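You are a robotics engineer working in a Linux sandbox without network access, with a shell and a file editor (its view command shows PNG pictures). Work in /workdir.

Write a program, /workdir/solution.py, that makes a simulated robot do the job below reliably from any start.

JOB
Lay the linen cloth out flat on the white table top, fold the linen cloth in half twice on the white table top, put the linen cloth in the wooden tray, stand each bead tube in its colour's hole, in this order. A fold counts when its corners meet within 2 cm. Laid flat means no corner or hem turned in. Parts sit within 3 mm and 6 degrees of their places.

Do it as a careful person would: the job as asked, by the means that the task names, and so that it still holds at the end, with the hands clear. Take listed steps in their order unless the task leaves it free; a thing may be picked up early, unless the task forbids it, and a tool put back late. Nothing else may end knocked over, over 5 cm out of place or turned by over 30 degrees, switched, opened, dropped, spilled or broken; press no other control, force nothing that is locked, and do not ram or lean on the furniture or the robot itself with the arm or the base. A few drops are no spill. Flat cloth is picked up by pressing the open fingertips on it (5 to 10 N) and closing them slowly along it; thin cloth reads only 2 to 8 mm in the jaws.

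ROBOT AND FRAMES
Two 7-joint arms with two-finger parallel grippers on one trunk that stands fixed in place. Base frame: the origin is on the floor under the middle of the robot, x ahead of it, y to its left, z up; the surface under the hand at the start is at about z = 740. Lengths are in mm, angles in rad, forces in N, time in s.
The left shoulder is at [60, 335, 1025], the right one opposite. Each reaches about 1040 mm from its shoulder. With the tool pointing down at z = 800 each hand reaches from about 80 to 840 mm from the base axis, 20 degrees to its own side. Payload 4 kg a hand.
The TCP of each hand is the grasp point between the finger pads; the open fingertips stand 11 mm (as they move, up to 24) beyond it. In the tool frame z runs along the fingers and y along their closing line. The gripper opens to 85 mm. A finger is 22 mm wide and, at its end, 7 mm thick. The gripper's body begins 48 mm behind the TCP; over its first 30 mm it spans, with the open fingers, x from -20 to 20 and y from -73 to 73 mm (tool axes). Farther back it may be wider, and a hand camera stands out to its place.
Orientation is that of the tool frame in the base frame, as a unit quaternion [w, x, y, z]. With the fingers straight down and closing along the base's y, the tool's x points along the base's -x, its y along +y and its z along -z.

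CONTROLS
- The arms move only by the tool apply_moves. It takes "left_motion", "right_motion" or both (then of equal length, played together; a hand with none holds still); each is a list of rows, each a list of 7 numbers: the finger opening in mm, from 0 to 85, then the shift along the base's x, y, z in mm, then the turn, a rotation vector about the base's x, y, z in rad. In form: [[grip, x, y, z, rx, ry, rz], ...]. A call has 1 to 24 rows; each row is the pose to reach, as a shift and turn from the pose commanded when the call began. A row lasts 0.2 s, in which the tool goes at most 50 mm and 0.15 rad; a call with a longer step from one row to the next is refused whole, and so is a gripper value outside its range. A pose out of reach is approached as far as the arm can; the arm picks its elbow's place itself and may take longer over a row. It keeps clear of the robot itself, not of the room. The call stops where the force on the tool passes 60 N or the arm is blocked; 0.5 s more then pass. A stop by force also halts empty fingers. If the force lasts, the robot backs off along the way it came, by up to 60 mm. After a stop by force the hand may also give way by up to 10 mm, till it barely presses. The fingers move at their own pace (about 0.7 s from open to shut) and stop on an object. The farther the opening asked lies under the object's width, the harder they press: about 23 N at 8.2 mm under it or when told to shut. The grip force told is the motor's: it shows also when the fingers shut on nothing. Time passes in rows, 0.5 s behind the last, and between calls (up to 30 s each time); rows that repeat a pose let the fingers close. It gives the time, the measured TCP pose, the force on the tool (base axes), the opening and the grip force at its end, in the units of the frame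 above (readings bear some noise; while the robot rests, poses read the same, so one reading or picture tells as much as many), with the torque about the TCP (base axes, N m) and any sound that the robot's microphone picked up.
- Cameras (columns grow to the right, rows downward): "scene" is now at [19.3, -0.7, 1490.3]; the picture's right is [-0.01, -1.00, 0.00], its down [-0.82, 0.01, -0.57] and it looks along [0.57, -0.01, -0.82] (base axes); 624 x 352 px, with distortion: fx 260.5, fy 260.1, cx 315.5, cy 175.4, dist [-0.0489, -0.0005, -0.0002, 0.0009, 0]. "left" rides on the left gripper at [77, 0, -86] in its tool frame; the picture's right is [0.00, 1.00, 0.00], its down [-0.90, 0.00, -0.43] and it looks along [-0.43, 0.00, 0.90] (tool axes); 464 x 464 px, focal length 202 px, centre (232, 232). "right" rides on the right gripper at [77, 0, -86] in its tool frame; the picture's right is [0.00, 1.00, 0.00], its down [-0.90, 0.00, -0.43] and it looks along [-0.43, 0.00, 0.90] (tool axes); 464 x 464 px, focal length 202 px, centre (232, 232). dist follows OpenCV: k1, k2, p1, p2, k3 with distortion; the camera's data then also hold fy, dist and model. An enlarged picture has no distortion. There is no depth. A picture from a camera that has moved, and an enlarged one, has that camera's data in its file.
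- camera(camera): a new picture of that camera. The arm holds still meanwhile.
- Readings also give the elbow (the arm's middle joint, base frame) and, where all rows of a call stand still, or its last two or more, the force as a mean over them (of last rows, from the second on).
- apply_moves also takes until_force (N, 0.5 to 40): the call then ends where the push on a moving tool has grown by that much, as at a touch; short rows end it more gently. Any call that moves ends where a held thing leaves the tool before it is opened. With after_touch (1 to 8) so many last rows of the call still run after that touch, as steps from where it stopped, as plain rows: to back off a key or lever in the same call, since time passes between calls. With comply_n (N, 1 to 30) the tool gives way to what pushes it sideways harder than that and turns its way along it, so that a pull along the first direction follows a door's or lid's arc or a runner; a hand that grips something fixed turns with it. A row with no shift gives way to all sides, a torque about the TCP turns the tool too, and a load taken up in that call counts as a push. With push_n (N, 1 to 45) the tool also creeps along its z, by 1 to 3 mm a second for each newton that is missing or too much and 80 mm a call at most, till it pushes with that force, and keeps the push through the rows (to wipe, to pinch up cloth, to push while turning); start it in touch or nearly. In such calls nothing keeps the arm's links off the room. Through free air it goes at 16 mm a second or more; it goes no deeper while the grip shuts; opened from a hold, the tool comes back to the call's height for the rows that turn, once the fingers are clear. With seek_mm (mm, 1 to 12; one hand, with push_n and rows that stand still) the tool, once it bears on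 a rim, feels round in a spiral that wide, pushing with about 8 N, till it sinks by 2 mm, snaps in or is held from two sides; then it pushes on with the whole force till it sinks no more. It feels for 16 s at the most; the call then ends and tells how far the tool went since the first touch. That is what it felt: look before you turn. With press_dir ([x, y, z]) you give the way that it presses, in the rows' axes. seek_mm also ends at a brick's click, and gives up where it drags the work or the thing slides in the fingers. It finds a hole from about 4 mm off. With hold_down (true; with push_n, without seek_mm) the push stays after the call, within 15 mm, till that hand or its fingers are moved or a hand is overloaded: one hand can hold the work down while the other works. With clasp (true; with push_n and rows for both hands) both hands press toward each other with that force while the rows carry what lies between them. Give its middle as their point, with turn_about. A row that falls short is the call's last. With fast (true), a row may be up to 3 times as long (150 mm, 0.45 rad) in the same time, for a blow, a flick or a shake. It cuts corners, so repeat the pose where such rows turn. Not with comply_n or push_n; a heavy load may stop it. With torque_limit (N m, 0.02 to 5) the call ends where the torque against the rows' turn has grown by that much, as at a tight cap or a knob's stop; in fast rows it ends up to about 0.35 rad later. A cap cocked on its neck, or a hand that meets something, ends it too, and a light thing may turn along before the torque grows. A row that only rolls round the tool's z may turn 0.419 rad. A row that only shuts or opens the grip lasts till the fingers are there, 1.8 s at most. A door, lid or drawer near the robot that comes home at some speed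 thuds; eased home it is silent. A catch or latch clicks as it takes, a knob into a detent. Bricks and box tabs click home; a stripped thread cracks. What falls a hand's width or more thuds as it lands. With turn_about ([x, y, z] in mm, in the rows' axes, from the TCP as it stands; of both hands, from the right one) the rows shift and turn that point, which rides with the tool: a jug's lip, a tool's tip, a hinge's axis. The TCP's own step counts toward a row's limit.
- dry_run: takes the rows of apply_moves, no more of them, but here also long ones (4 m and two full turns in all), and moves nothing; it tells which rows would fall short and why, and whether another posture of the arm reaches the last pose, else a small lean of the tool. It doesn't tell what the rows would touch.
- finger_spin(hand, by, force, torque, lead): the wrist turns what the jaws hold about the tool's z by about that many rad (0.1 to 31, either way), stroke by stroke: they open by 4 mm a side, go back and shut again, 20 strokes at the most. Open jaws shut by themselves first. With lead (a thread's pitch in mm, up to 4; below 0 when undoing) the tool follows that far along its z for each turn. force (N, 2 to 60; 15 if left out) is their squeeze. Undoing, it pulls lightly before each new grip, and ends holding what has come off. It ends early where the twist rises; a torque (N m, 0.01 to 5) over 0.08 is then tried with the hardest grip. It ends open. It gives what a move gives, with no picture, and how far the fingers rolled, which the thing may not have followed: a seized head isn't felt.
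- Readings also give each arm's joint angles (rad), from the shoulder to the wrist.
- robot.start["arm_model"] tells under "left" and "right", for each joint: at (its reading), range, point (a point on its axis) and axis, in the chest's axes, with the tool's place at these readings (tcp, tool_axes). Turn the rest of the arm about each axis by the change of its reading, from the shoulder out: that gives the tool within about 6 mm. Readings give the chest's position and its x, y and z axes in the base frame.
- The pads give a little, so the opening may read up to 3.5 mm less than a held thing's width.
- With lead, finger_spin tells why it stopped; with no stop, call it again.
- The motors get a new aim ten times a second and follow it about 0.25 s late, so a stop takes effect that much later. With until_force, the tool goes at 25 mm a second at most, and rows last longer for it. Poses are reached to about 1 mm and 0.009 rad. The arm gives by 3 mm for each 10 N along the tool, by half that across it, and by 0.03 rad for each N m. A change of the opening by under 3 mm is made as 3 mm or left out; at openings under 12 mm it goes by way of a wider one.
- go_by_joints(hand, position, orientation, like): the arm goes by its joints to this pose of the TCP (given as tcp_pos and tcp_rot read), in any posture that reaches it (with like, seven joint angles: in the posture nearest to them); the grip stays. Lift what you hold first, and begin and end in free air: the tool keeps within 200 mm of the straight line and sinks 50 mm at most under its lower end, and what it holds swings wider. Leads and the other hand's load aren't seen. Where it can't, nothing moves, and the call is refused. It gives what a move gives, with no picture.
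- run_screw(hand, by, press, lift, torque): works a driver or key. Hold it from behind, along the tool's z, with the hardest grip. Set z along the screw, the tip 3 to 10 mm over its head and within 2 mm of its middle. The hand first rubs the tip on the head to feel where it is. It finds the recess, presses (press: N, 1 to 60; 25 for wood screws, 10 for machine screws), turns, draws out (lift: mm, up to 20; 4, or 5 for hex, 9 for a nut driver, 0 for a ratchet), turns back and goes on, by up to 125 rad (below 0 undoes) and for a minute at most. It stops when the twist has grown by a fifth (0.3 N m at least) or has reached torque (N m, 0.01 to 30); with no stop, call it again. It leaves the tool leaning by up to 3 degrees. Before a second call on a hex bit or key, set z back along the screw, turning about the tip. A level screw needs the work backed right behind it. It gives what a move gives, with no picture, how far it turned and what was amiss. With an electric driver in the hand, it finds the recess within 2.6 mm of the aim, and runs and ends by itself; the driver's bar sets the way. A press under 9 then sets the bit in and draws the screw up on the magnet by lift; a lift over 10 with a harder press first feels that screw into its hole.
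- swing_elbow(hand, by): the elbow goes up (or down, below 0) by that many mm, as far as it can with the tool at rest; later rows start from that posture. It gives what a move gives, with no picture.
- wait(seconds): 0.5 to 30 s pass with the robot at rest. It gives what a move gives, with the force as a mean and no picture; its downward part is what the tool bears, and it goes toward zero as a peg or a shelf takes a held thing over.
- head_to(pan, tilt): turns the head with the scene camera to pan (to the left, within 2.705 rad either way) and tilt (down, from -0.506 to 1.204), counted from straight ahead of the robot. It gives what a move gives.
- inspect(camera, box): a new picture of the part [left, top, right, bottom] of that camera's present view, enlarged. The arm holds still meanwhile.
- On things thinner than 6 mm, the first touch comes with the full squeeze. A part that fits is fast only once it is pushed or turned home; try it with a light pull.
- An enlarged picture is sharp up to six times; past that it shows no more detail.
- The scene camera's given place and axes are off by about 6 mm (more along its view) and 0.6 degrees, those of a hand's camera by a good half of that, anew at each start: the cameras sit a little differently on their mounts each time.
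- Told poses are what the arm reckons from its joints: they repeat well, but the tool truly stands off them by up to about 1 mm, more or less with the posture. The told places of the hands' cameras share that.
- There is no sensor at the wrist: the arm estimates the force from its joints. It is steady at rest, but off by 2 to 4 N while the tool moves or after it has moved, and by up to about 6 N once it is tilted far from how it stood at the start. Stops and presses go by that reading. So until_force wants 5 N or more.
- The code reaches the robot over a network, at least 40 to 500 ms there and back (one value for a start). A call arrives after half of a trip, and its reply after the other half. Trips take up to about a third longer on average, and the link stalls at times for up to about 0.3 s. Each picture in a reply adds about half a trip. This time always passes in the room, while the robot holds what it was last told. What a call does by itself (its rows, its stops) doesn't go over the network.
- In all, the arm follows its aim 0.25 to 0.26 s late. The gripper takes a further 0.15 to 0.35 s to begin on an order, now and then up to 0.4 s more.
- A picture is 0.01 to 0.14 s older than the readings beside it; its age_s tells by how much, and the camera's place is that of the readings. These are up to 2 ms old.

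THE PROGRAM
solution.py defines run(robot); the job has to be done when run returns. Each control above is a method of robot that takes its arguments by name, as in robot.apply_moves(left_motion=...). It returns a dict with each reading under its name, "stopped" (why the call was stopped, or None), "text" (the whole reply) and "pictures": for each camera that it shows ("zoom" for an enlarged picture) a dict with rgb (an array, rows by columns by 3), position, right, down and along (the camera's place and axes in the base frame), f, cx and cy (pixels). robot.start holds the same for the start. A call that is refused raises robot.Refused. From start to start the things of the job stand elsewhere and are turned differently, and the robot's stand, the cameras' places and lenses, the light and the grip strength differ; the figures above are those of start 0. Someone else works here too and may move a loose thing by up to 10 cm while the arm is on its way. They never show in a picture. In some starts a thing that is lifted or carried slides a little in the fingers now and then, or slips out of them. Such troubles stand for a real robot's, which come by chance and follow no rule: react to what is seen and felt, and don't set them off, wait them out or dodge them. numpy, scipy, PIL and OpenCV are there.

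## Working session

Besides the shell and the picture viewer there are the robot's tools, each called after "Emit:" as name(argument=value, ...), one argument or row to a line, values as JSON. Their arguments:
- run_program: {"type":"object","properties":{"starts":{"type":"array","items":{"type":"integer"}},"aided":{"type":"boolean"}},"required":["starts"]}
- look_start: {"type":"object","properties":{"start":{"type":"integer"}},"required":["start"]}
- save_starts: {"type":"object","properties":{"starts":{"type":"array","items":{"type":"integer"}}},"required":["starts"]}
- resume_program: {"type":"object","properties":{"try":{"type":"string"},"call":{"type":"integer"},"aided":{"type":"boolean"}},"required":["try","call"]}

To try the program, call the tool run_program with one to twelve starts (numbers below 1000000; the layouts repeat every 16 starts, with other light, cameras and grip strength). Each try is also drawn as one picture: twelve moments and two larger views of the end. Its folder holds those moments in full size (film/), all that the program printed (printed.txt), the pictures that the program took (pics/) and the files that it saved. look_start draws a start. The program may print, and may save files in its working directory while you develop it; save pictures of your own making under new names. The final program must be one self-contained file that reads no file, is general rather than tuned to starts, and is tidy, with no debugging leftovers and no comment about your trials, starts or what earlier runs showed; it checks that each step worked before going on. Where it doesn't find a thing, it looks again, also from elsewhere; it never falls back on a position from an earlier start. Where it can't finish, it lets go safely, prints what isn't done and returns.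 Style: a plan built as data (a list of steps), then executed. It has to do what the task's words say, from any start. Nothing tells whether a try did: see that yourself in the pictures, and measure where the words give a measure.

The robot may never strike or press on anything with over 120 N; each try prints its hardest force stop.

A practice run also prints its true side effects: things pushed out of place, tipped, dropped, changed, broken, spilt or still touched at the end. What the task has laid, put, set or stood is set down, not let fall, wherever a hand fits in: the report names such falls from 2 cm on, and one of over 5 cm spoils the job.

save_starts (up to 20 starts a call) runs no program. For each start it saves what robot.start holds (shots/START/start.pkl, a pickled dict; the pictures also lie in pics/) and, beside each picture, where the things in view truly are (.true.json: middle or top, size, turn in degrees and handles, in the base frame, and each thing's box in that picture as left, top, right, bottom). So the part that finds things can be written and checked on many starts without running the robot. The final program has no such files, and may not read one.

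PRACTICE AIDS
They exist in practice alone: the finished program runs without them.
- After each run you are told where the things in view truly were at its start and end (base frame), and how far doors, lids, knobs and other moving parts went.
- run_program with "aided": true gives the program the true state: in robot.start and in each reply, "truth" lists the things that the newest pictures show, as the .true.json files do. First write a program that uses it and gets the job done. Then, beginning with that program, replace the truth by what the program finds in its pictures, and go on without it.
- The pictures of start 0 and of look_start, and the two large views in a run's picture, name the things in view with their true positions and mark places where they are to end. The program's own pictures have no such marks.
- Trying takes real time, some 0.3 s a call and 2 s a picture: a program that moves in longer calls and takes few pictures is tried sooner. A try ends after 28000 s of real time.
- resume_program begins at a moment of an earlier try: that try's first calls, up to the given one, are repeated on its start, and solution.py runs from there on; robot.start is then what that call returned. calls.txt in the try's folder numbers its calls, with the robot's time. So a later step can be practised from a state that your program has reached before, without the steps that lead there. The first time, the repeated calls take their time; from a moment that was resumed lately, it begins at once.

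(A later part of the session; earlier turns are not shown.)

```bash
cd /workdir; wc -l src/*; cat dev/mk.sh; cat src/j_folds.py
```

```text
   62 src/a_head.py
  140 src/b_geom.py
   94 src/c_picture.py
  118 src/d_things.py
  145 src/e_outline.py
  255 src/f_arms.py
  150 src/g_bench.py
  171 src/h_handle.py
  251 src/i_flat.py
  311 src/j_folds.py
  160 src/k_tubes.py
   65 src/l_plan.py
 1922 total
cd /workdir; cat src/[a-z]_*.py dev/hook.py /tmp/mounts.py /tmp/exp.py > solution.py && python3 -m py_compile solution.py
# ---------------------------------------------------------------- folding the cloth
# Each fold: both hands pinch up a ridge along the fold's line, check that the cloth lies out equally far on
# either side of it, hang it in front of the table, and draw it onto the top over the edge.

HALF_SIDE = CLOTH_SIDE / 2
RIDGE_HEIGHT = 52.


@dataclass(frozen=True)
class Ridge:
    """How the ridge of a fold is pinched up."""
    opening: float
    force: float
    crest: float        # the smaller opening that starts the ridge, or 0
    skirt: float        # how far the cloth lies out beside it, at most, if the fingers took up all that they spanned
    checkers: tuple     # the hands that stand beside the cloth's corners

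    @property
    def hang(self):
        return (CLOTH_SIDE - self.opening) / 2

    @property
    def lay(self):
        """The depth and height of the hands as they draw the cloth over the table's edge."""
        return (-50, self.hang - 45), (10, 55), (80, 35), (self.hang + 43, 16)


FIRST_RIDGE = Ridge(40., 12., 0., 103., HANDS)
SECOND_RIDGE = Ridge(62., 14., 32., 95., ("right",))


def facing(corners):
    """The way from the near side of a frame into it."""
    return left_of(unit(corners[1] - corners[0]))


def folded_frame(bench, width):
    """The frame of the folded cloth, if it is this wide, half its side deep, and trim."""
    cloth = bench.cloth or look_at_cloth(bench)
    corners = cloth.frame(bench.to_fold)
    sides = np.linalg.norm(np.roll(corners, -1, 0) - corners, axis=1)
    over = sides - (width, HALF_SIDE) * 2
    tips = [corner.point for corner in cloth.corners if corner.angle < 110]
    split = max((norm(a - b) for a, b in permutations(tips, 2) if norm(a - b) < 80), default=0)
    print("  frame", sides, "fill %.2f split %d" % (cloth.area / polygon_area(corners), split), dists())  #D
    if over.max() > 17 or over.min() < -.1 * width - 8 or split > 24 or not .88 < cloth.area / polygon_area(corners) < 1.07:
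        raise Spoiled("the fold is not trim")
    bench.to_fold = facing(corners)
    return corners


def skirts(bench, pose, inward):
    """How far the cloth's corners lie out to the left and to the right of the hand that holds up the ridge's end."""
    ticks, rows = np.arange(40., 150.), np.arange(-20., 10., 2.)
    places = pose.tip[:2] + rows[:, None, None] * inward + np.array([1, -1])[:, None, None, None] * ticks[:, None] * left_of(inward)
    view = bench.arms.close_view(pose.hand, at_height(places.reshape(-1, 2), TABLE_Z))
    masks = [cloth_mask(view.sample(at_height(side, TABLE_Z + 2))) for side in places]
    return np.array([np.sort((mask * ticks).max(1))[-3] for mask in masks])


def raise_ridge(bench, ridge, poses):
    """Pinch up the ridge and hold it taut; gives the poses, and how unevenly the cloth lies out from it."""
    arms = bench.arms
    across = unit((poses[1].tip - poses[0].tip)[:2])
    arms.travel(*map(hover, poses), opening=ridge.crest or ridge.opening)
    if not pinch(bench, poses, ridge.opening, ridge.force, ridge.crest):
        return poses, np.inf
    poses = [pose.shifted(-2 * SIDE[pose.hand] * across, TABLE_Z + RIDGE_HEIGHT) for pose in poses]
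    arms.move(poses, step=15)
    seen = np.array([skirts(bench, pose, SIDE[pose.hand] * across) for pose in poses if pose.hand in ridge.checkers])
    tent(bench, poses, seen)  #D
    thick = max(map(arms.gap, HANDS)) - 5.5
    return poses, max(np.abs(seen[:, 0] - seen[:, 1]).max(), 1.3 * (seen.max() - ridge.skirt), 8 + 5 * thick if thick > 0 else 0)


def edge_lay(bench, ridge, hands_at, middle, swing, across):
    """The stations aloft, and those down over the table's edge; hands_at gives the poses for a place, a height and a swing."""
    front = bench.table.point(across, ridge.lay[0][0])
    aloft = [hands_at(middle + share * (front - middle), ridge.hang + 25, share * swing) for share in np.linspace(0, 1, 7)]
    return aloft, [hands_at(bench.table.point(across, depth), height, swing) for depth, height in ridge.lay]


def lay_over_edge(bench, ridge, hands_at, middle, swing, across):
    """Lay the ridge's cloth down doubled."""
    arms, table = bench.arms, bench.table
    aloft, low = edge_lay(bench, ridge, hands_at, middle, swing, across)
    beyond = ridge.lay[-1][0] + ridge.opening / 2
    try:
        arms.move(*aloft, aloft[-1], aloft[-1], step=35)
        arms.move(*low, step=22)
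    except Trouble as trouble:
        raise Spoiled(trouble) from trouble
    arms.move(*[low[-1]] * 3, opening=30)
    arms.move(hands_at(table.point(across, beyond + 10), 12, swing), hands_at(table.point(across, beyond + 20), 72, swing), step=15)
    bench.to_fold = table.back


def tolerance(bench, ridge):
    """How unevenly a ridge may lie: little at first, more after each one that had to be let go."""
    return min(9 + 2 * bench.setbacks[ridge], 15)


def first_ridge(bench, cloth):
    """The poses that pinch the flat cloth's middle line at its left and right sides, or None."""
    corners = cloth.frame(bench.table.back)
    ends = (corners[0] + corners[3]) / 2, (corners[1] + corners[2]) / 2
    poses = []
    for hand, end, other in zip(HANDS, ends, ends[::-1]):
        inward = unit(other - end)
        side = cloth.outline[np.linalg.norm(cloth.outline - end, axis=1).argmin()]
        options = pinch_options(bench, hand, end + (18 + (side - end) @ inward) * inward, bearing(inward), FIRST_RIDGE.opening, 0.)
        if not options:
            return None
        pose = options[0][1]
        poses.append(pose.shifted(np.clip(50 * pose.lean @ inward, -4, 6) * inward))
    return apart(poses, FIRST_RIDGE.opening)


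def fold_in_half(bench):
    arms, table = bench.arms, bench.table
    poses = bench.cloth and first_ridge(bench, bench.cloth)
    if not poses:
        raise Spoiled("the cloth has to be laid flat again")
    poses, uneven = raise_ridge(bench, FIRST_RIDGE, poses)
    if uneven > tolerance(bench, FIRST_RIDGE):
        bench.setbacks[FIRST_RIDGE] += 1
        arms.move([pose.at(z=TABLE_Z + 14) for pose in poses], step=12)
        press_open(arms, dict.fromkeys(HANDS, np.zeros(2)), FIRST_RIDGE.opening + 10)
        raise Spoiled("the ridge did not run along the cloth's middle")
    middle = (poses[0].tip + poses[1].tip)[:2] / 2

    def hands_at(place, height, swing):
        return [pose.swung(swing).at(place + turned(pose.tip[:2] - middle, swing), TABLE_Z + height).within() for pose in poses]

    swing = wrap(bearing(table.right) - bearing(poses[1].tip - poses[0].tip))
    lay_over_edge(bench, FIRST_RIDGE, hands_at, middle, swing, bench.lane())
    folded_frame(bench, CLOTH_SIDE)


def close_pair(middle, way, z, span):
    """Both hands close together on a ridge along this way, the left ahead, leaning apart and as the arms' reach asks."""
    def pair(extra):
        return [Pose(hand, at_height(middle + SIDE[hand] * way * span / 2, z), bearing(way), (lean + extra) * way)
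                for hand, lean in zip(HANDS, (-.2, .5))]
    return min(map(pair, np.arange(0, .36, .05)), key=lambda poses: max(FULL_REACH - 10, *(pose.reach for pose in poses)))


def second_ridge(bench, corners, margin=0.):
    """The poses that pinch the doubled cloth across its middle, at its hems and at its fold.

    None if they are out of reach, or if the right hand would have to pass under the left forearm.
    """
    hem, fold = (corners[0] + corners[1]) / 2, (corners[2] + corners[3]) / 2
    way, first, last = unit(fold - hem), 25., np.clip(norm(fold - hem) - 19, 120, 127)
    poses = close_pair(hem + way * (first + last) / 2, way, TABLE_Z, last - first)
    if wrap(bearing(way) - outward("left", poses[0].tip)) < .65 + .2 * margin:
        return None
    return poses if all(pose.reach < FULL_REACH - 12 * margin and bench.has_room(pose, SECOND_RIDGE.opening) for pose in poses) else None


def second_lay(bench, poses):
    """How the second ridge is taken to the table's edge: the arguments of edge_lay that follow the ridge."""
    table, along = bench.table, (poses[0].tip - poses[1].tip)[:2]
    swing = wrap(bearing(-table.right) - bearing(along))

    def hands_at(place, height, swing):
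        return [pose.within() for pose in close_pair(place, turned(unit(along), swing), TABLE_Z + height, norm(along))]

    def strain(across):
        low = [pose for depth in (0, 70, 130, 190) for pose in hands_at(table.point(across, depth), 12, swing)]
        return sum(norm(pose.lean) + 5 * (not bench.has_room(pose, 30)) for pose in low) + abs(across - 175) / 500

    across = min(np.arange(100, bench.free_width(230) - 85, 5), key=strain, default=100)
    return hands_at, (poses[0].tip + poses[1].tip)[:2] / 2, swing, across


def arms_get_through(bench, poses):
    aloft, low = edge_lay(bench, SECOND_RIDGE, *second_lay(bench, poses))
    return bench.arms.could_move(*bench.arms.way_to([*map(hover, poses)]), poses, *aloft, *low)


def turn_doubled(bench, corners, least):
    """Turn the doubled cloth by at least this much, and shift it, by its two ends, till both hands can get at its middle."""
    table, middle, moves = bench.table, corners.mean(0), []
    for angle in np.arange(least, 1.6, .13):
        for place in (table.point(across, depth) for across in range(110, 250, 10) for depth in range(110, 200, 10)):
            moved = place + turned(corners - middle, angle)
            rim = np.linspace(moved, np.roll(moved, 1, 0), 6)
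            if np.all(table.holds(moved, 4)) and bench.tray.distance(rim).min() > 10:
                moves.append((angle + norm(place - middle) / 150, angle, place, moved))
    for _, angle, place, moved in sorted(moves, key=lambda move: move[0]):
        paths = second_ridge(bench, moved, 1.) and turning_paths(bench, corners, place, angle)
        if paths:
            print("  turn %.2f" % angle, table.place(middle), table.place(place))  #D
            wipe(bench, *map(list, zip(*paths)), step=10.)
            bench.to_fold = turned(bench.to_fold, angle)
            return
    raise Spoiled("there is no place where both hands get at the doubled cloth")


def turning_paths(bench, corners, place, angle):
    """Each hand's poses as it draws its end of the doubled cloth round, or None if one has no room."""
    middle, shares, paths = corners.mean(0), np.linspace(0, 1, 7), []
    for hand, end in zip(HANDS, ((corners[0] + corners[3]) / 2, (corners[1] + corners[2]) / 2)):
        spoke = end - middle - 24 * unit(end - middle)
        places = [middle + share * (place - middle) + turned(spoke * (1 + .02 * share), share * angle) for share in shares]
        options = ([upright(hand, p, TABLE_Z, outward(hand, end) + twist + share * angle).within(700) for p, share in zip(places, shares)]
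                   for twist in sorted(np.arange(-2.2, 1.3, .2), key=lambda twist: abs(twist + angle / 2)))
        paths.append(next((path for path in options if all(bench.has_room(pose, 0) for pose in path)), None))
    return None if None in paths else paths


def draw_out_ends(bench, corners):
    """Stroke both ends of the doubled cloth outward, so that it lies at its full length."""
    along = unit(corners[1] - corners[0])
    slack = CLOTH_SIDE - norm(corners[1] + corners[2] - corners[0] - corners[3]) / 2
    stroke(bench, *((.55 * hem + .45 * fold - 28 * way, (slack / 2 + 3) * way)
                    for way, hem, fold in ((-along, corners[0], corners[3]), (along, corners[1], corners[2]))))


def fold_in_half_again(bench):
    arms, drawn_out = bench.arms, 0
    for _ in range(6):
        corners = folded_frame(bench, CLOTH_SIDE)
        poses = second_ridge(bench, corners)
        if poses is None:
            turn_doubled(bench, corners, 0.)
        elif norm(corners[1] - corners[0]) < CLOTH_SIDE - 5 - 4 * drawn_out:
            draw_out_ends(bench, corners)
            drawn_out += 1
        elif not arms_get_through(bench, poses):
            turn_doubled(bench, corners, .25)
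        else:
            break
    else:
        raise Spoiled("the doubled cloth does not lie ready")
    poses, uneven = raise_ridge(bench, SECOND_RIDGE, poses)
    if uneven > tolerance(bench, SECOND_RIDGE):
        bench.setbacks[SECOND_RIDGE] += 1
        low = [pose.at(z=TABLE_Z + 16) for pose in poses]
        arms.move(low, step=12)
        release(arms, low, 50)
        draw_out_ends(bench, corners + 24 * np.array([1, -1, -1, 1])[:, None] * unit(corners[1] - corners[0]))
        raise Trouble("the ridge did not run across the cloth's middle")
    lay_over_edge(bench, SECOND_RIDGE, *second_lay(bench, poses))
    folded_frame(bench, HALF_SIDE)


# ---------------------------------------------------------------- putting the cloth in the tray

CARRY_OPENING, CARRY_INSET = 58., 22.
CARRY_HEIGHT = TABLE_Z + 168
TRAY_LAY = ((-135, CARRY_HEIGHT), (-135, 841), (-70, 820), (-20, 795), (22, 775), (22, 759))       # along the well, and z


def tray_stations(tray, pose, forward, way):
    """The hand's way into the well, the cloth trailing over the rim."""
    swung = pose.swung(wrap(bearing(way) - bearing(forward)))
    return [swung.at(tray.middle + along * way, z) for along, z in TRAY_LAY]


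def choose_carry(bench, corners):
    """The pose that pinches the folded cloth at its last fold, and the way along which it is drawn into the well."""
    tray, forward = bench.tray, left_of(unit(corners[2] - corners[3]))
    p, options = (corners[2] + corners[3]) / 2 - CARRY_INSET * forward, []
    for way in heading(bearing(tray.to_rack) + np.arange(4) * np.pi / 2).T:
        crowd = sum(np.all(np.abs(turned(tube - tray.middle, -bearing(way)) + (125, 0)) < (70, 105)) for tube in bench.tubes.values())
        for hand in HANDS:
            for yaw in bearing(forward) + np.array([-1, 1]) * np.pi / 2:
                for lean in np.arange(-.6, .61, .05):
                    pose = Pose(hand, at_height(p - np.clip(50 * lean, -8, 8) * -heading(yaw), TABLE_Z), yaw, lean * heading(yaw))
                    stations = tray_stations(tray, pose, forward, way)
                    beyond = max(station.reach for station in stations) - FULL_REACH
                    twists = np.array([pose.twist, stations[0].twist, stations[-1].twist])
                    if pose.reach < FULL_REACH and beyond < 90 and np.abs(twists).max() < 2.25:
                        cost = abs(lean) + max(beyond, 0) / 80 + .15 * np.ptp(twists) + 2 * crowd + .25 * (way @ tray.to_rack < -.5)
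                        options.append((cost, pose, way))
    for _, pose, way in sorted(options, key=lambda option: option[0]):
        if bench.has_room(pose, CARRY_OPENING) and bench.has_room(tray_stations(tray, pose, forward, way)[-1].within(), 10):
            return pose, forward, way
    raise Trouble("no hand gets from the cloth to the tray")


def put_in_tray(bench):
    arms = bench.arms
    pose, forward, way = choose_carry(bench, folded_frame(bench, HALF_SIDE))
    hand = pose.hand
    print("  carry", hand, pose.lean, "twist %.1f" % pose.twist, bench.tray.to_rack @ way)  #D
    arms.park(other_hand(hand))
    arms.travel(hover(pose), opening=CARRY_OPENING)
    if not pinch(bench, [pose], CARRY_OPENING, 12):
        raise Trouble("the pinch came up empty")
    arms.move(pose.at(z=CARRY_HEIGHT).within(), step=25)
    for _ in range(3):
        stations = [station.within() for station in tray_stations(bench.tray, pose, forward, way)]
        arms.move(stations[0], step=30)
        print("  aloft", dists())  #D
        tray = bench.tray_in(arms.view(hand)) or bench.tray_in(arms.close_view("scene", around(bench.tray.rack, RACK_Z, 230)))
        moved = tray and max(norm(tray.middle - bench.tray.middle), norm(tray.rack - bench.tray.rack))
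        print("  tray moved", moved)  #D
        if not moved or moved < 8:
            break
        way, bench.tray = turned(way, bearing(tray.to_rack) - bearing(bench.tray.to_rack)), tray
    arms.move(*stations, step=18)
    press_open(arms, {hand: 20 * way}, 40)
    cloth = look_at_cloth(bench)
    print("  in tray", bench.tray.inside(cloth.outline).min(), cloth.area / HALF_SIDE ** 2, bench.tray.place(cloth.middle), dists(), DEV.truth['linen cloth']['top_z'])  #D
    if bench.tray.inside(cloth.outline).min() < -25:
        raise Spoiled("the cloth does not lie in the tray")
```

```bash
cd /workdir; cat src/h_handle.py src/i_flat.py
```

```text
# ---------------------------------------------------------------- looking at the cloth and taking hold of it

DOWN = [0, 0, -1]
WIPE_OPENING = 1.       # an opening of 0 is kept for holding cloth
CORNER_LAY = ((60, 400), (80, 350), (185, 230), (295, 110), (360, 35), (400, 12))       # depth and height of the hand


def look_at_cloth(bench):
    """The cloth, from as straight above as the left hand gets; the tray and the tubes are found again with it."""
    arms, table = bench.arms, bench.table

    def find(view):
        return find_cloth(view, table.middle, 520, table)

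    cloth = find(bench.look_over()) or bench.search(find)
    for margin in (45, 110):
        if cloth is None:
            break
        middle, half = cloth.middle, min(np.linalg.norm(cloth.outline - cloth.middle, axis=1).max() + margin, 300)
        arms.travel(viewpoint("left", at_height(middle, TABLE_Z), min(1.2 * half, 280)), opening=85)
        view = arms.close_view("left", around(middle, TABLE_Z, half))
        cloth = find_cloth(view, middle, half + 60, table)
        if cloth and np.all(view.shows(at_height(cloth.outline + (cloth.outline - cloth.middle) / 25, TABLE_Z))):
            bench.cloth = cloth
            report(bench, cloth)  #D
            return cloth
    raise Trouble("the cloth was not found")


def pinch_options(bench, hand, p, ridge, opening, slack=.8, z=TABLE_Z):
    """Poses that pinch up a ridge along about this bearing at p, with their costs, the best first."""
    options = []
    for off in np.arange(-slack, slack + .01, .1):
        for yaw in (ridge + off, ridge + off + np.pi):
            pose = level_pose(hand, p, z, yaw)
            if pose and abs(pose.twist) < 2.35 and bench.has_room(pose, opening):
                options.append((abs(off) + 1.5 * norm(pose.lean) + .1 * abs(pose.twist), pose))
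    return sorted(options, key=lambda option: option[0])


def hover(pose, height=55.):
    return pose.at(z=pose.tip[2] + height)


def skim(pose, height=8.):
    """The pose with its lowest edge just above the cloth."""
    return hover(pose, height + 11 * np.sin(norm(pose.lean)))


def pinch(bench, poses, opening, force, crest=None):
    """Press the open fingertips on the cloth, close them along it, and lift a little. True if all hold cloth.

    With crest, they first close part way from that smaller opening, so that the cloth buckles in a single ridge.
    """
    arms, hands = bench.arms, [pose.hand for pose in poses]
    bench.cloth = None
    arms.move(*[[hover(pose) for pose in poses]] * 2, [skim(pose) for pose in poses], opening=crest or opening)
    if crest:
        gather(arms, poses, [crest] * 4 + [*np.arange(crest - 8, 12, -8), 12], force)
        arms.rise(hands, 14)
        arms.move(*[[skim(pose) for pose in poses]] * 4, opening=opening)
    gather(arms, poses, [opening] * 4 + [*np.arange(opening - 10, 9, -10), 0, 0], force)
    arms.rise(hands)
    print("pinched", [(hand, arms.gap(hand)) for hand in hands])  #D
    return all(holds_cloth(arms, hand) for hand in hands)


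def gather(arms, poses, grips, force):
    """Close the pressing fingers; two hands come together by as much cloth as their inner fingers take up."""
    motions = {}
    for pose, other in zip(poses, poses[::-1]):
        inward = unit((other.tip - pose.tip)[:2])
        way = .55 * abs(pose.axes[:2, 1] @ inward) * inward
        motions[pose.hand] = [[grip, *((grips[0] - grip) * way), 0, 0, 0, 0] for grip in grips]
    arms.rows(motions, push_n=force, press_dir=DOWN)


def holds_cloth(arms, hand):
    return arms.opening[hand] == 0 and arms.gap(hand) > 1.


def release(arms, poses, opening):
    """Open the fingers just above the table and lift them clear."""
    arms.move(*[[hover(pose, abs(pose.axes[2, 1]) * opening / 2) for pose in poses]] * 4, opening=opening)
    arms.rise([pose.hand for pose in poses], 40)


def press_open(arms, ways, opening):
    """Open the fingers while they press on the cloth, so that they spread their ridge; then slide each hand its way."""
    grips = [0, 0, 0, 0, *np.linspace(14, opening, int(opening / 11)), opening, opening]
    shares = np.linspace(0, 1, int(max(map(norm, ways.values())) / 7) + 1)[1:]
    rows = [(grip, 0.) for grip in grips] + [(opening, share) for share in shares]
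    arms.rows({hand: [[grip, *(share * way), -grip ** 2 / 650, 0, 0, 0] for grip, share in rows] for hand, way in ways.items()},
              push_n=6, press_dir=DOWN)
    arms.rise(ways, 50)


def wipe(bench, *stations, step=6.):
    """Press the shut fingers on the cloth at the first station and draw it along through the others."""
    arms, hands = bench.arms, [pose.hand for pose in stations[0]]
    bench.cloth = None
    if len(hands) == 1:
        arms.park(other_hand(hands[0]))
    arms.move(*arms.way_to([hover(pose) for pose in stations[0]], 820.), [skim(pose, 3.) for pose in stations[0]], opening=WIPE_OPENING)
    way = [stations[0]] * 4
    for station in stations[1:]:
        way += poses_between(way[-1], station, step, .14)
    for first in range(0, len(way) - 1, 24):
        arms.rows(arms.rows_along(way[first:first + 25], None), push_n=4, press_dir=DOWN)
    arms.rise(hands, 50)


def stroke(bench, *strokes):
    """Smooth the cloth with shut fingers, each stroke from a place along a way; two at once if both hands get there."""
    def best_pose(hand, p, way):
        return next(((cost + .3 * (hand == "right"), pose)
                     for cost, pose in pinch_options(bench, hand, p, bearing(way) + np.pi / 2, 0, 1.5)
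                     if bench.has_room(pose.shifted(way), 0, 3.) and pose.shifted(way).reach < FULL_REACH + 10), (np.inf, None))

    plans = [[best_pose(hand, *one) for hand, one in zip(hands, strokes)] for hands in permutations(HANDS, len(strokes))]
    for plan in sorted(plans, key=lambda plan: sum(cost for cost, _ in plan)):
        starts = [pose for _, pose in plan if pose]
        ends = [pose.shifted(way) for pose, (_, way) in zip(starts, strokes)]
        if len(starts) == len(strokes) and (len(starts) == 1 or bench.arms.could_move(*bench.arms.way_to(starts), ends)):
            print("  stroke", [(pose.hand, bench.table.place(pose.tip), round(norm(way))) for pose, (_, way) in zip(starts, strokes)])  #D
            return wipe(bench, starts, ends)
    for one in strokes if len(strokes) > 1 else ():
        stroke(bench, one)


def lay_by_one_hand(bench, hand, yaw=None):
    """Hang the cloth from one hand and lay it down along the lane, so that its lowest corner comes free."""
    arms, now = bench.arms, bench.arms.pose(hand)
    places = [(bench.table.point(bench.lane(), depth), TABLE_Z + height) for depth, height in CORNER_LAY]
    yaw = outward(hand, places[-1][0]) + np.clip(now.twist, -2, 2) if yaw is None else yaw
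    stations = [upright(hand, p, z, yaw).within(700) for p, z in places]
    arms.move(now.at(z=stations[0].tip[2]).within(), stations[0], stations[0], step=40)
    arms.move(*stations[1:], step=28)
    release(arms, stations[-1:], 46)


def lay_by_both_hands(bench):
    arms = bench.arms
    poses = [arms.pose(hand) for hand in HANDS]
    middle = np.mean([pose.tip for pose in poses], 0)
    low = [pose.shifted(bench.table.point(bench.lane(), 280) - middle[:2], TABLE_Z + 25).within() for pose in poses]
    arms.move([pose.at(z=max(middle[2], TABLE_Z + 100)).within() for pose in poses], low, step=30)
    release(arms, low, 46)


def set_cloth_down(bench):
    """Lay whatever cloth the hands may still hold on the lane; even shut jaws that read empty can hold some."""
    arms = bench.arms
    poses = [arms.pose(hand) for hand in HANDS if arms.opening[hand] == 0]
    if not poses:
        return
    if all(pose.tip[2] < TABLE_Z + 60 and bench.table.holds(pose.tip, -10) for pose in poses):
        release(arms, [pose.at(z=min(pose.tip[2], TABLE_Z + 18)) for pose in poses], 46)
        return
    if len(poses) == 2 and holds_cloth(arms, "left") == holds_cloth(arms, "right"):
        try:
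            lay_by_both_hands(bench)
            return
        except Trouble as trouble:
            print(f"Laying the cloth down by one hand, since {trouble}.")
    hand = max((pose.hand for pose in poses), key=partial(holds_cloth, arms))
    arms.grip([other_hand(hand)], 46)
    arms.park(other_hand(hand))
    lay_by_one_hand(bench, hand)


# ---------------------------------------------------------------- laying the cloth flat

CORNER_DEPTH, CORNER_OPENING = 34., 46.
HEM_SPAN = CLOTH_SIDE - 68.
AWAY, TOWARD = 1, -1
HEM_LAY = {AWAY: ((-45, 290), (-45, 140), (25, 90), (130, 55), (290, 34)),       # depth and height of the hands
           TOWARD: ((390, 285), (320, 245), (195, 135), (110, 60), (40, 34))}
LANDING = 20.           # the hands come down backward by this much, so that the corners' tips trail outward
FLAT_ROUNDS = 22


@dataclass
class Hold:
    """A corner of the outline, the pose that pinches it, and the hand's yaw when the corner is laid down."""
    corner: Corner
    pose: Pose
    final_yaw: float


def pinch_place(table, corner):
    """Where to pinch a corner: a little way in, or farther if it hangs over the table's edge."""
    depth = np.clip(17 / np.sin(np.radians(corner.angle / 2) + .01), CORNER_DEPTH - min(corner.blunt, 8), 60)
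    places = (corner.point + (depth + more) * corner.inward for more in range(0, 61, 10))
    return next((p for p in places if table.holds(p, 14)), None)


def hold_options(bench, hand, corner, final_place, final_inward):
    options = []
    p = pinch_place(bench.table, corner)
    for cost, pose in () if p is None else pinch_options(bench, hand, p, bearing(corner.inward), CORNER_OPENING):
        final = upright(hand, final_place, TABLE_Z + 10, pose.yaw + bearing(final_inward) - bearing(corner.inward)).within()
        if abs(final.twist) < 2.4 and bench.has_room(final, CORNER_OPENING):
            options.append((cost + .1 * abs(final.twist - pose.twist), Hold(corner, pose, final.yaw)))
    return options[:16:2]


def peering(pose):
    """The pose from which the hand's camera sees the place of this pinch."""
    return replace(pose, tip=pose.tip - pose.axes @ [12, 0, 100])


def lay_place(bench, depth, across=0.):
    return bench.table.point(bench.lane() + across, depth)


@dataclass
class Notes:
    """Where the last lay let go of the cloth, and where pinches have failed since."""
    laid: tuple = ()
    missed: tuple = ()

    def weight(self, corners, repeat):
        """How much corners are worth trying; those that were laid last count by the given share."""
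        misses = sum(norm(corner.point - p) < 30 for corner in corners for p in self.missed)
        again = all(any(norm(corner.point - p) < 55 for p in self.laid) for corner in corners)
        return .45 ** misses * (repeat if again else 1)


def hem_hands(bench, holds, depth, height, span):
    return [upright(hand, lay_place(bench, depth, -SIDE[hand] * span / 2), TABLE_Z + height, hold.final_yaw).within(700)
            for hand, hold in zip(HANDS, holds)]


def hem_lift(bench, holds, poses, way):
    """The stations that take a pinched hem up, slack, to where its lay begins."""
    left, right = poses
    span, middle, along = norm(left.tip - right.tip), (left.tip + right.tip)[:2] / 2, unit((left.tip - right.tip)[:2])
    slack = max(min(span, HEM_SPAN) - 30, min(span, 150))
    return [[pose.at(middle + SIDE[pose.hand] * along * min(span, slack + 15) / 2, TABLE_Z + 210).within() for pose in poses],
            hem_hands(bench, holds, *HEM_LAY[way][0], max(slack, 150))]


def hem_holds(bench, corners, way):
    """The ways in which the left and the right hand can take these corners, with their costs, the best first."""
    table, depth = bench.table, HEM_LAY[way][-1][0]
    lefts, rights = (hold_options(bench, hand, corner, lay_place(bench, depth, -SIDE[hand] * HEM_SPAN / 2),
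                                  SIDE[hand] * table.right - way * table.back) for hand, corner in zip(HANDS, corners))
    options = sorted(((a + b, [left, right]) for a, left in lefts for b, right in rights), key=lambda option: option[0])
    return list(islice((option for option in options if clearance(option[1][0].pose, option[1][1].pose, 60) > 25), 0, 13, 6))


def choose_pair(bench, cloth, notes):
    """The two corners that most likely end a hem and that the hands can take, with the way to lay them.

    On a heap any two outlying corners help. On an open cloth only sure ones do: a pinch would set a fold there for good.
    """
    arms, choices, heaped = bench.arms, [], cloth.share < OPEN_SHARE
    pairs = [(cloth.hem_chance(*pair), *pair) for pair in permutations(cloth.corners, 2) if 130 < norm(pair[1].point - pair[0].point) < 335]
    for chance, first, second in sorted((pair for pair in pairs if pair[0] > 0), key=lambda pair: -pair[0])[:12]:
        hem = second.point - first.point
        gain = (chance + heaped * .08 * min(norm(hem) / 260, 1) ** 2) * notes.weight((first, second), .4 if heaped else .75)
        for way, corners, ease in ((AWAY, (second, first), 1.), (TOWARD, (first, second), .7)):
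            swing = abs(wrap(bearing(way * bench.table.back) - bearing(-left_of(hem))))
            for cost, holds in hem_holds(bench, corners, way) if swing < 2.15 else ():
                choices.append((gain * ease * np.exp(-.06 * (swing + cost)) - (not heaped) * (1 - chance), chance, holds, way))
    for value, chance, holds, way in sorted(choices, key=lambda choice: -choice[0])[:12]:
        poses = [hold.pose for hold in holds]
        if (heaped or chance > .3) and arms.could_move(*arms.way_to([*map(peering, poses)]), [*map(skim, poses)], *hem_lift(bench, holds, poses, way)):
            print("  choice %.2f %.2f" % (value, chance), "best", np.round(sorted(pair[0] for pair in pairs)[-3:], 2).tolist())  #D
            return holds, way
    return None


def choose_corner(bench, cloth, notes):
    """The corner that is most likely one of the cloth's own and that a hand can take."""
    options = []
    for corner in cloth.corners + [cloth.corner_at(index) for index in cloth.four_corners()]:
        gain = (corner.chance + .1) * notes.weight([corner], .7)
        for hand in HANDS:
            options += [(gain * np.exp(-.15 * cost - .1 * (hand == "right")), hold) for cost, hold
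                        in hold_options(bench, hand, corner, lay_place(bench, CORNER_LAY[-1][0]), -bench.table.back)]
    return max(options, key=lambda option: option[0], default=(0, None))[1]


def take_corners(bench, holds):
    """Look at each corner closely and pinch it."""
    arms, poses = bench.arms, []
    if len(holds) == 1:
        arms.park(other_hand(holds[0].pose.hand))
    arms.travel(*(peering(hold.pose) for hold in holds), opening=60)
    for hold in holds:
        pose, corner = hold.pose, hold.corner
        near = find_cloth(arms.close_view(pose.hand, around(corner.point, TABLE_Z, 90)), corner.point, 110)
        again = min(near.corners, key=lambda other: norm(other.point - corner.point), default=None) if near else None
        p = pinch_place(bench.table, again) if again and norm(again.point - corner.point) < 25 else None
        if p is not None and bench.has_room(pose.at(p), CORNER_OPENING, 4.):
            pose = pose.at(p)
        if near is None or near.depth_of(pose.tip) < -6:
            raise Slip("the corner is not where it was")
        poses.append(pose)
    if not pinch(bench, poses, CORNER_OPENING, 10):
        raise Slip("the pinch came up empty")


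def lay_by_hem(bench, holds, way):
    """Hang the cloth from both hands with the hem between them taut, and lay it down along the lane."""
    arms, hands_at = bench.arms, partial(hem_hands, bench, holds)
    arms.move(*hem_lift(bench, holds, [arms.pose(hand) for hand in HANDS], way), step=40)
    arms.move(hands_at(*HEM_LAY[way][0], HEM_SPAN), step=8, until_force=5)
    span = norm(arms.pose("left").tip - arms.pose("right").tip)
    print("span", round(span), [arms.gap(hand) for hand in HANDS])  #D
    arms.move(*(hands_at(depth, height, span) for depth, height in HEM_LAY[way][1:]), step=25)
    end = HEM_LAY[way][-1][0]
    landed = hands_at(end - way * LANDING, 0, span - 18)
    arms.move(hands_at(end, 22, span), [skim(pose, 4.) for pose in landed], step=14)
    press_open(arms, {pose.hand: outward_slide(bench, pose, way) for pose in landed}, CORNER_OPENING + 4)


def outward_slide(bench, pose, way):
    """The slide that draws a laid corner on and out, as far out as there is room."""
    slides = [(LANDING + 6) * way * bench.table.back - out * SIDE[pose.hand] * bench.table.right for out in (20, 15, 10, 5, 0)]
    return next((slide for slide in slides if bench.has_room(pose.shifted(slide), CORNER_OPENING + 4, 3.)), slides[-1])


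def shake_out(bench, cloth):
    """Pinch up a little of the top layer well inside the outline, and lay the cloth down anew from there."""
    options = []
    for p in cloth.middle + 22 * (np.mgrid[-5:6, -5:6].reshape(2, -1).T):
        depth = cloth.depth_of(p)
        if depth > 20 and bench.table.holds(p, 25):
            z = TRAY_FLOOR_Z + 4 if bench.tray.inside(p) > 0 else TABLE_Z + 1
            options += [(cost - min(depth, 40) / 20 - norm(p - cloth.middle) / 150, pose) for hand in HANDS
                        for cost, pose in pinch_options(bench, hand, p, outward(hand, p), 50, 0., z)]
    if not options:
        raise Trouble("no part of the cloth is in reach")
    pose = min(options, key=lambda option: option[0])[1]
    print("  ACT shake", pose.hand, bench.table.place(pose.tip))  #D
    bench.arms.park(other_hand(pose.hand))
    bench.arms.travel(hover(pose), opening=36)
    if pinch(bench, [pose], 36, 8) or pinch(bench, [pose], 50, 11):
        lay_by_one_hand(bench, pose.hand)
    else:
        release(bench.arms, [hover(pose, 12)], 46)


def spread_once(bench, cloth, notes, hands):
    """One lay: by two corners, by one, or from inside, as far as they offer. Gives the notes for the next."""
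    arms = bench.arms
    pair = choose_pair(bench, cloth, notes) if hands > 1 else None
    holds = pair[0] if pair else [choose_corner(bench, cloth, notes) if hands else None]
    try:
        if holds[0] is None:
            shake_out(bench, cloth)
            return Notes()
        report(bench, cloth, holds, pair and pair[1])  #D
        take_corners(bench, holds)
        if pair:
            lay_by_hem(bench, *pair)
        else:
            lay_by_one_hand(bench, holds[0].pose.hand, holds[0].final_yaw)
    except Trouble as trouble:
        print("TROUBLE", trouble)  #D
        missed = tuple(hold.corner.point for hold in holds if hold and not holds_cloth(arms, hold.pose.hand))
        recover(bench)
        return replace(notes, missed=notes.missed + missed)
    return Notes(tuple(arms.pose(hold.pose.hand).tip[:2] for hold in holds))


def square_for(bench, corners):
    """Where four corners belong: on the nearest square of the cloth's size that fits on the lane."""
    places = bench.table.place(corners)
    middle = places.mean(0)
    spokes = np.arctan2(*(places - middle).T[::-1]) - np.pi / 4
    skew = np.angle(np.exp(4j * spokes).sum()) / 4
    spokes = np.round((spokes - skew) / (np.pi / 2)) * np.pi / 2 + np.pi / 4
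    width = bench.free_width(middle[1] + 160)
    skew = np.clip(skew, *np.array([-1, 1]) * np.clip((width - 16) / CLOTH_SIDE - 1, 0, .15))
    half = CLOTH_SIDE / 2 * (np.cos(skew) + abs(np.sin(skew)))
    middle = np.maximum(np.minimum(middle, (width - half - 8, 215)), (half + 7, half + 12))
    return bench.table.point(*(middle + CLOTH_SIDE / np.sqrt(2) * heading(spokes + skew).T).T[..., None])


def smooth(bench, cloth):
    """Draw the corners of the open cloth out to their places, two opposite ones at a time. False if that is too far."""
    corners = [cloth.corner_at(index) for index in cloth.four_corners()]
    points = np.array([corner.point for corner in corners])
    square = square_for(bench, points)
    if np.linalg.norm(square - points, axis=1).max() > 75:
        return False
    starts = [corner.point + 26 * corner.inward for corner in corners]
    strokes = [(start, aim - 23 * unit(aim - square.mean(0)) - start) for start, aim in zip(starts, square)]
    for k in np.argsort(np.linalg.norm(points[:2] - points[2:], axis=1)):
        stroke(bench, strokes[k], strokes[k + 2])
    return True


def lies_on_lane(bench, cloth):
    return np.all(bench.table.holds(cloth.outline, -3)) and bench.tray.distance(cloth.outline).min() > -3


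def lay_flat(bench):
    notes, best, idle, smoothed = Notes(), 0., 0, 0.
    for _ in range(FLAT_ROUNDS):
        cloth = look_at_cloth(bench)
        if clear_lane(bench):
            cloth = look_at_cloth(bench)
        if cloth.flaw(1 if smoothed else .7) is None and lies_on_lane(bench, cloth) and first_ridge(bench, cloth):
            return
        if cloth.share > smoothed + .012 and cloth.is_open(248 if idle % 3 < 2 else 228) and smooth(bench, cloth):
            smoothed = cloth.share
            continue
        idle, best, smoothed = 0 if cloth.share > best + .05 else idle + 1, max(best, cloth.share), 0.
        patience = 3 if cloth.share < OPEN_SHARE else 7
        hands = 2 if idle < patience else 1 if bench.setbacks["fresh start"] % 3 < 2 else 0
        notes = spread_once(bench, cloth, notes, hands)
        if hands < 2:
            bench.setbacks["fresh start"] += 1
            best = 0.
    raise Trouble("the cloth does not lie flat")
```

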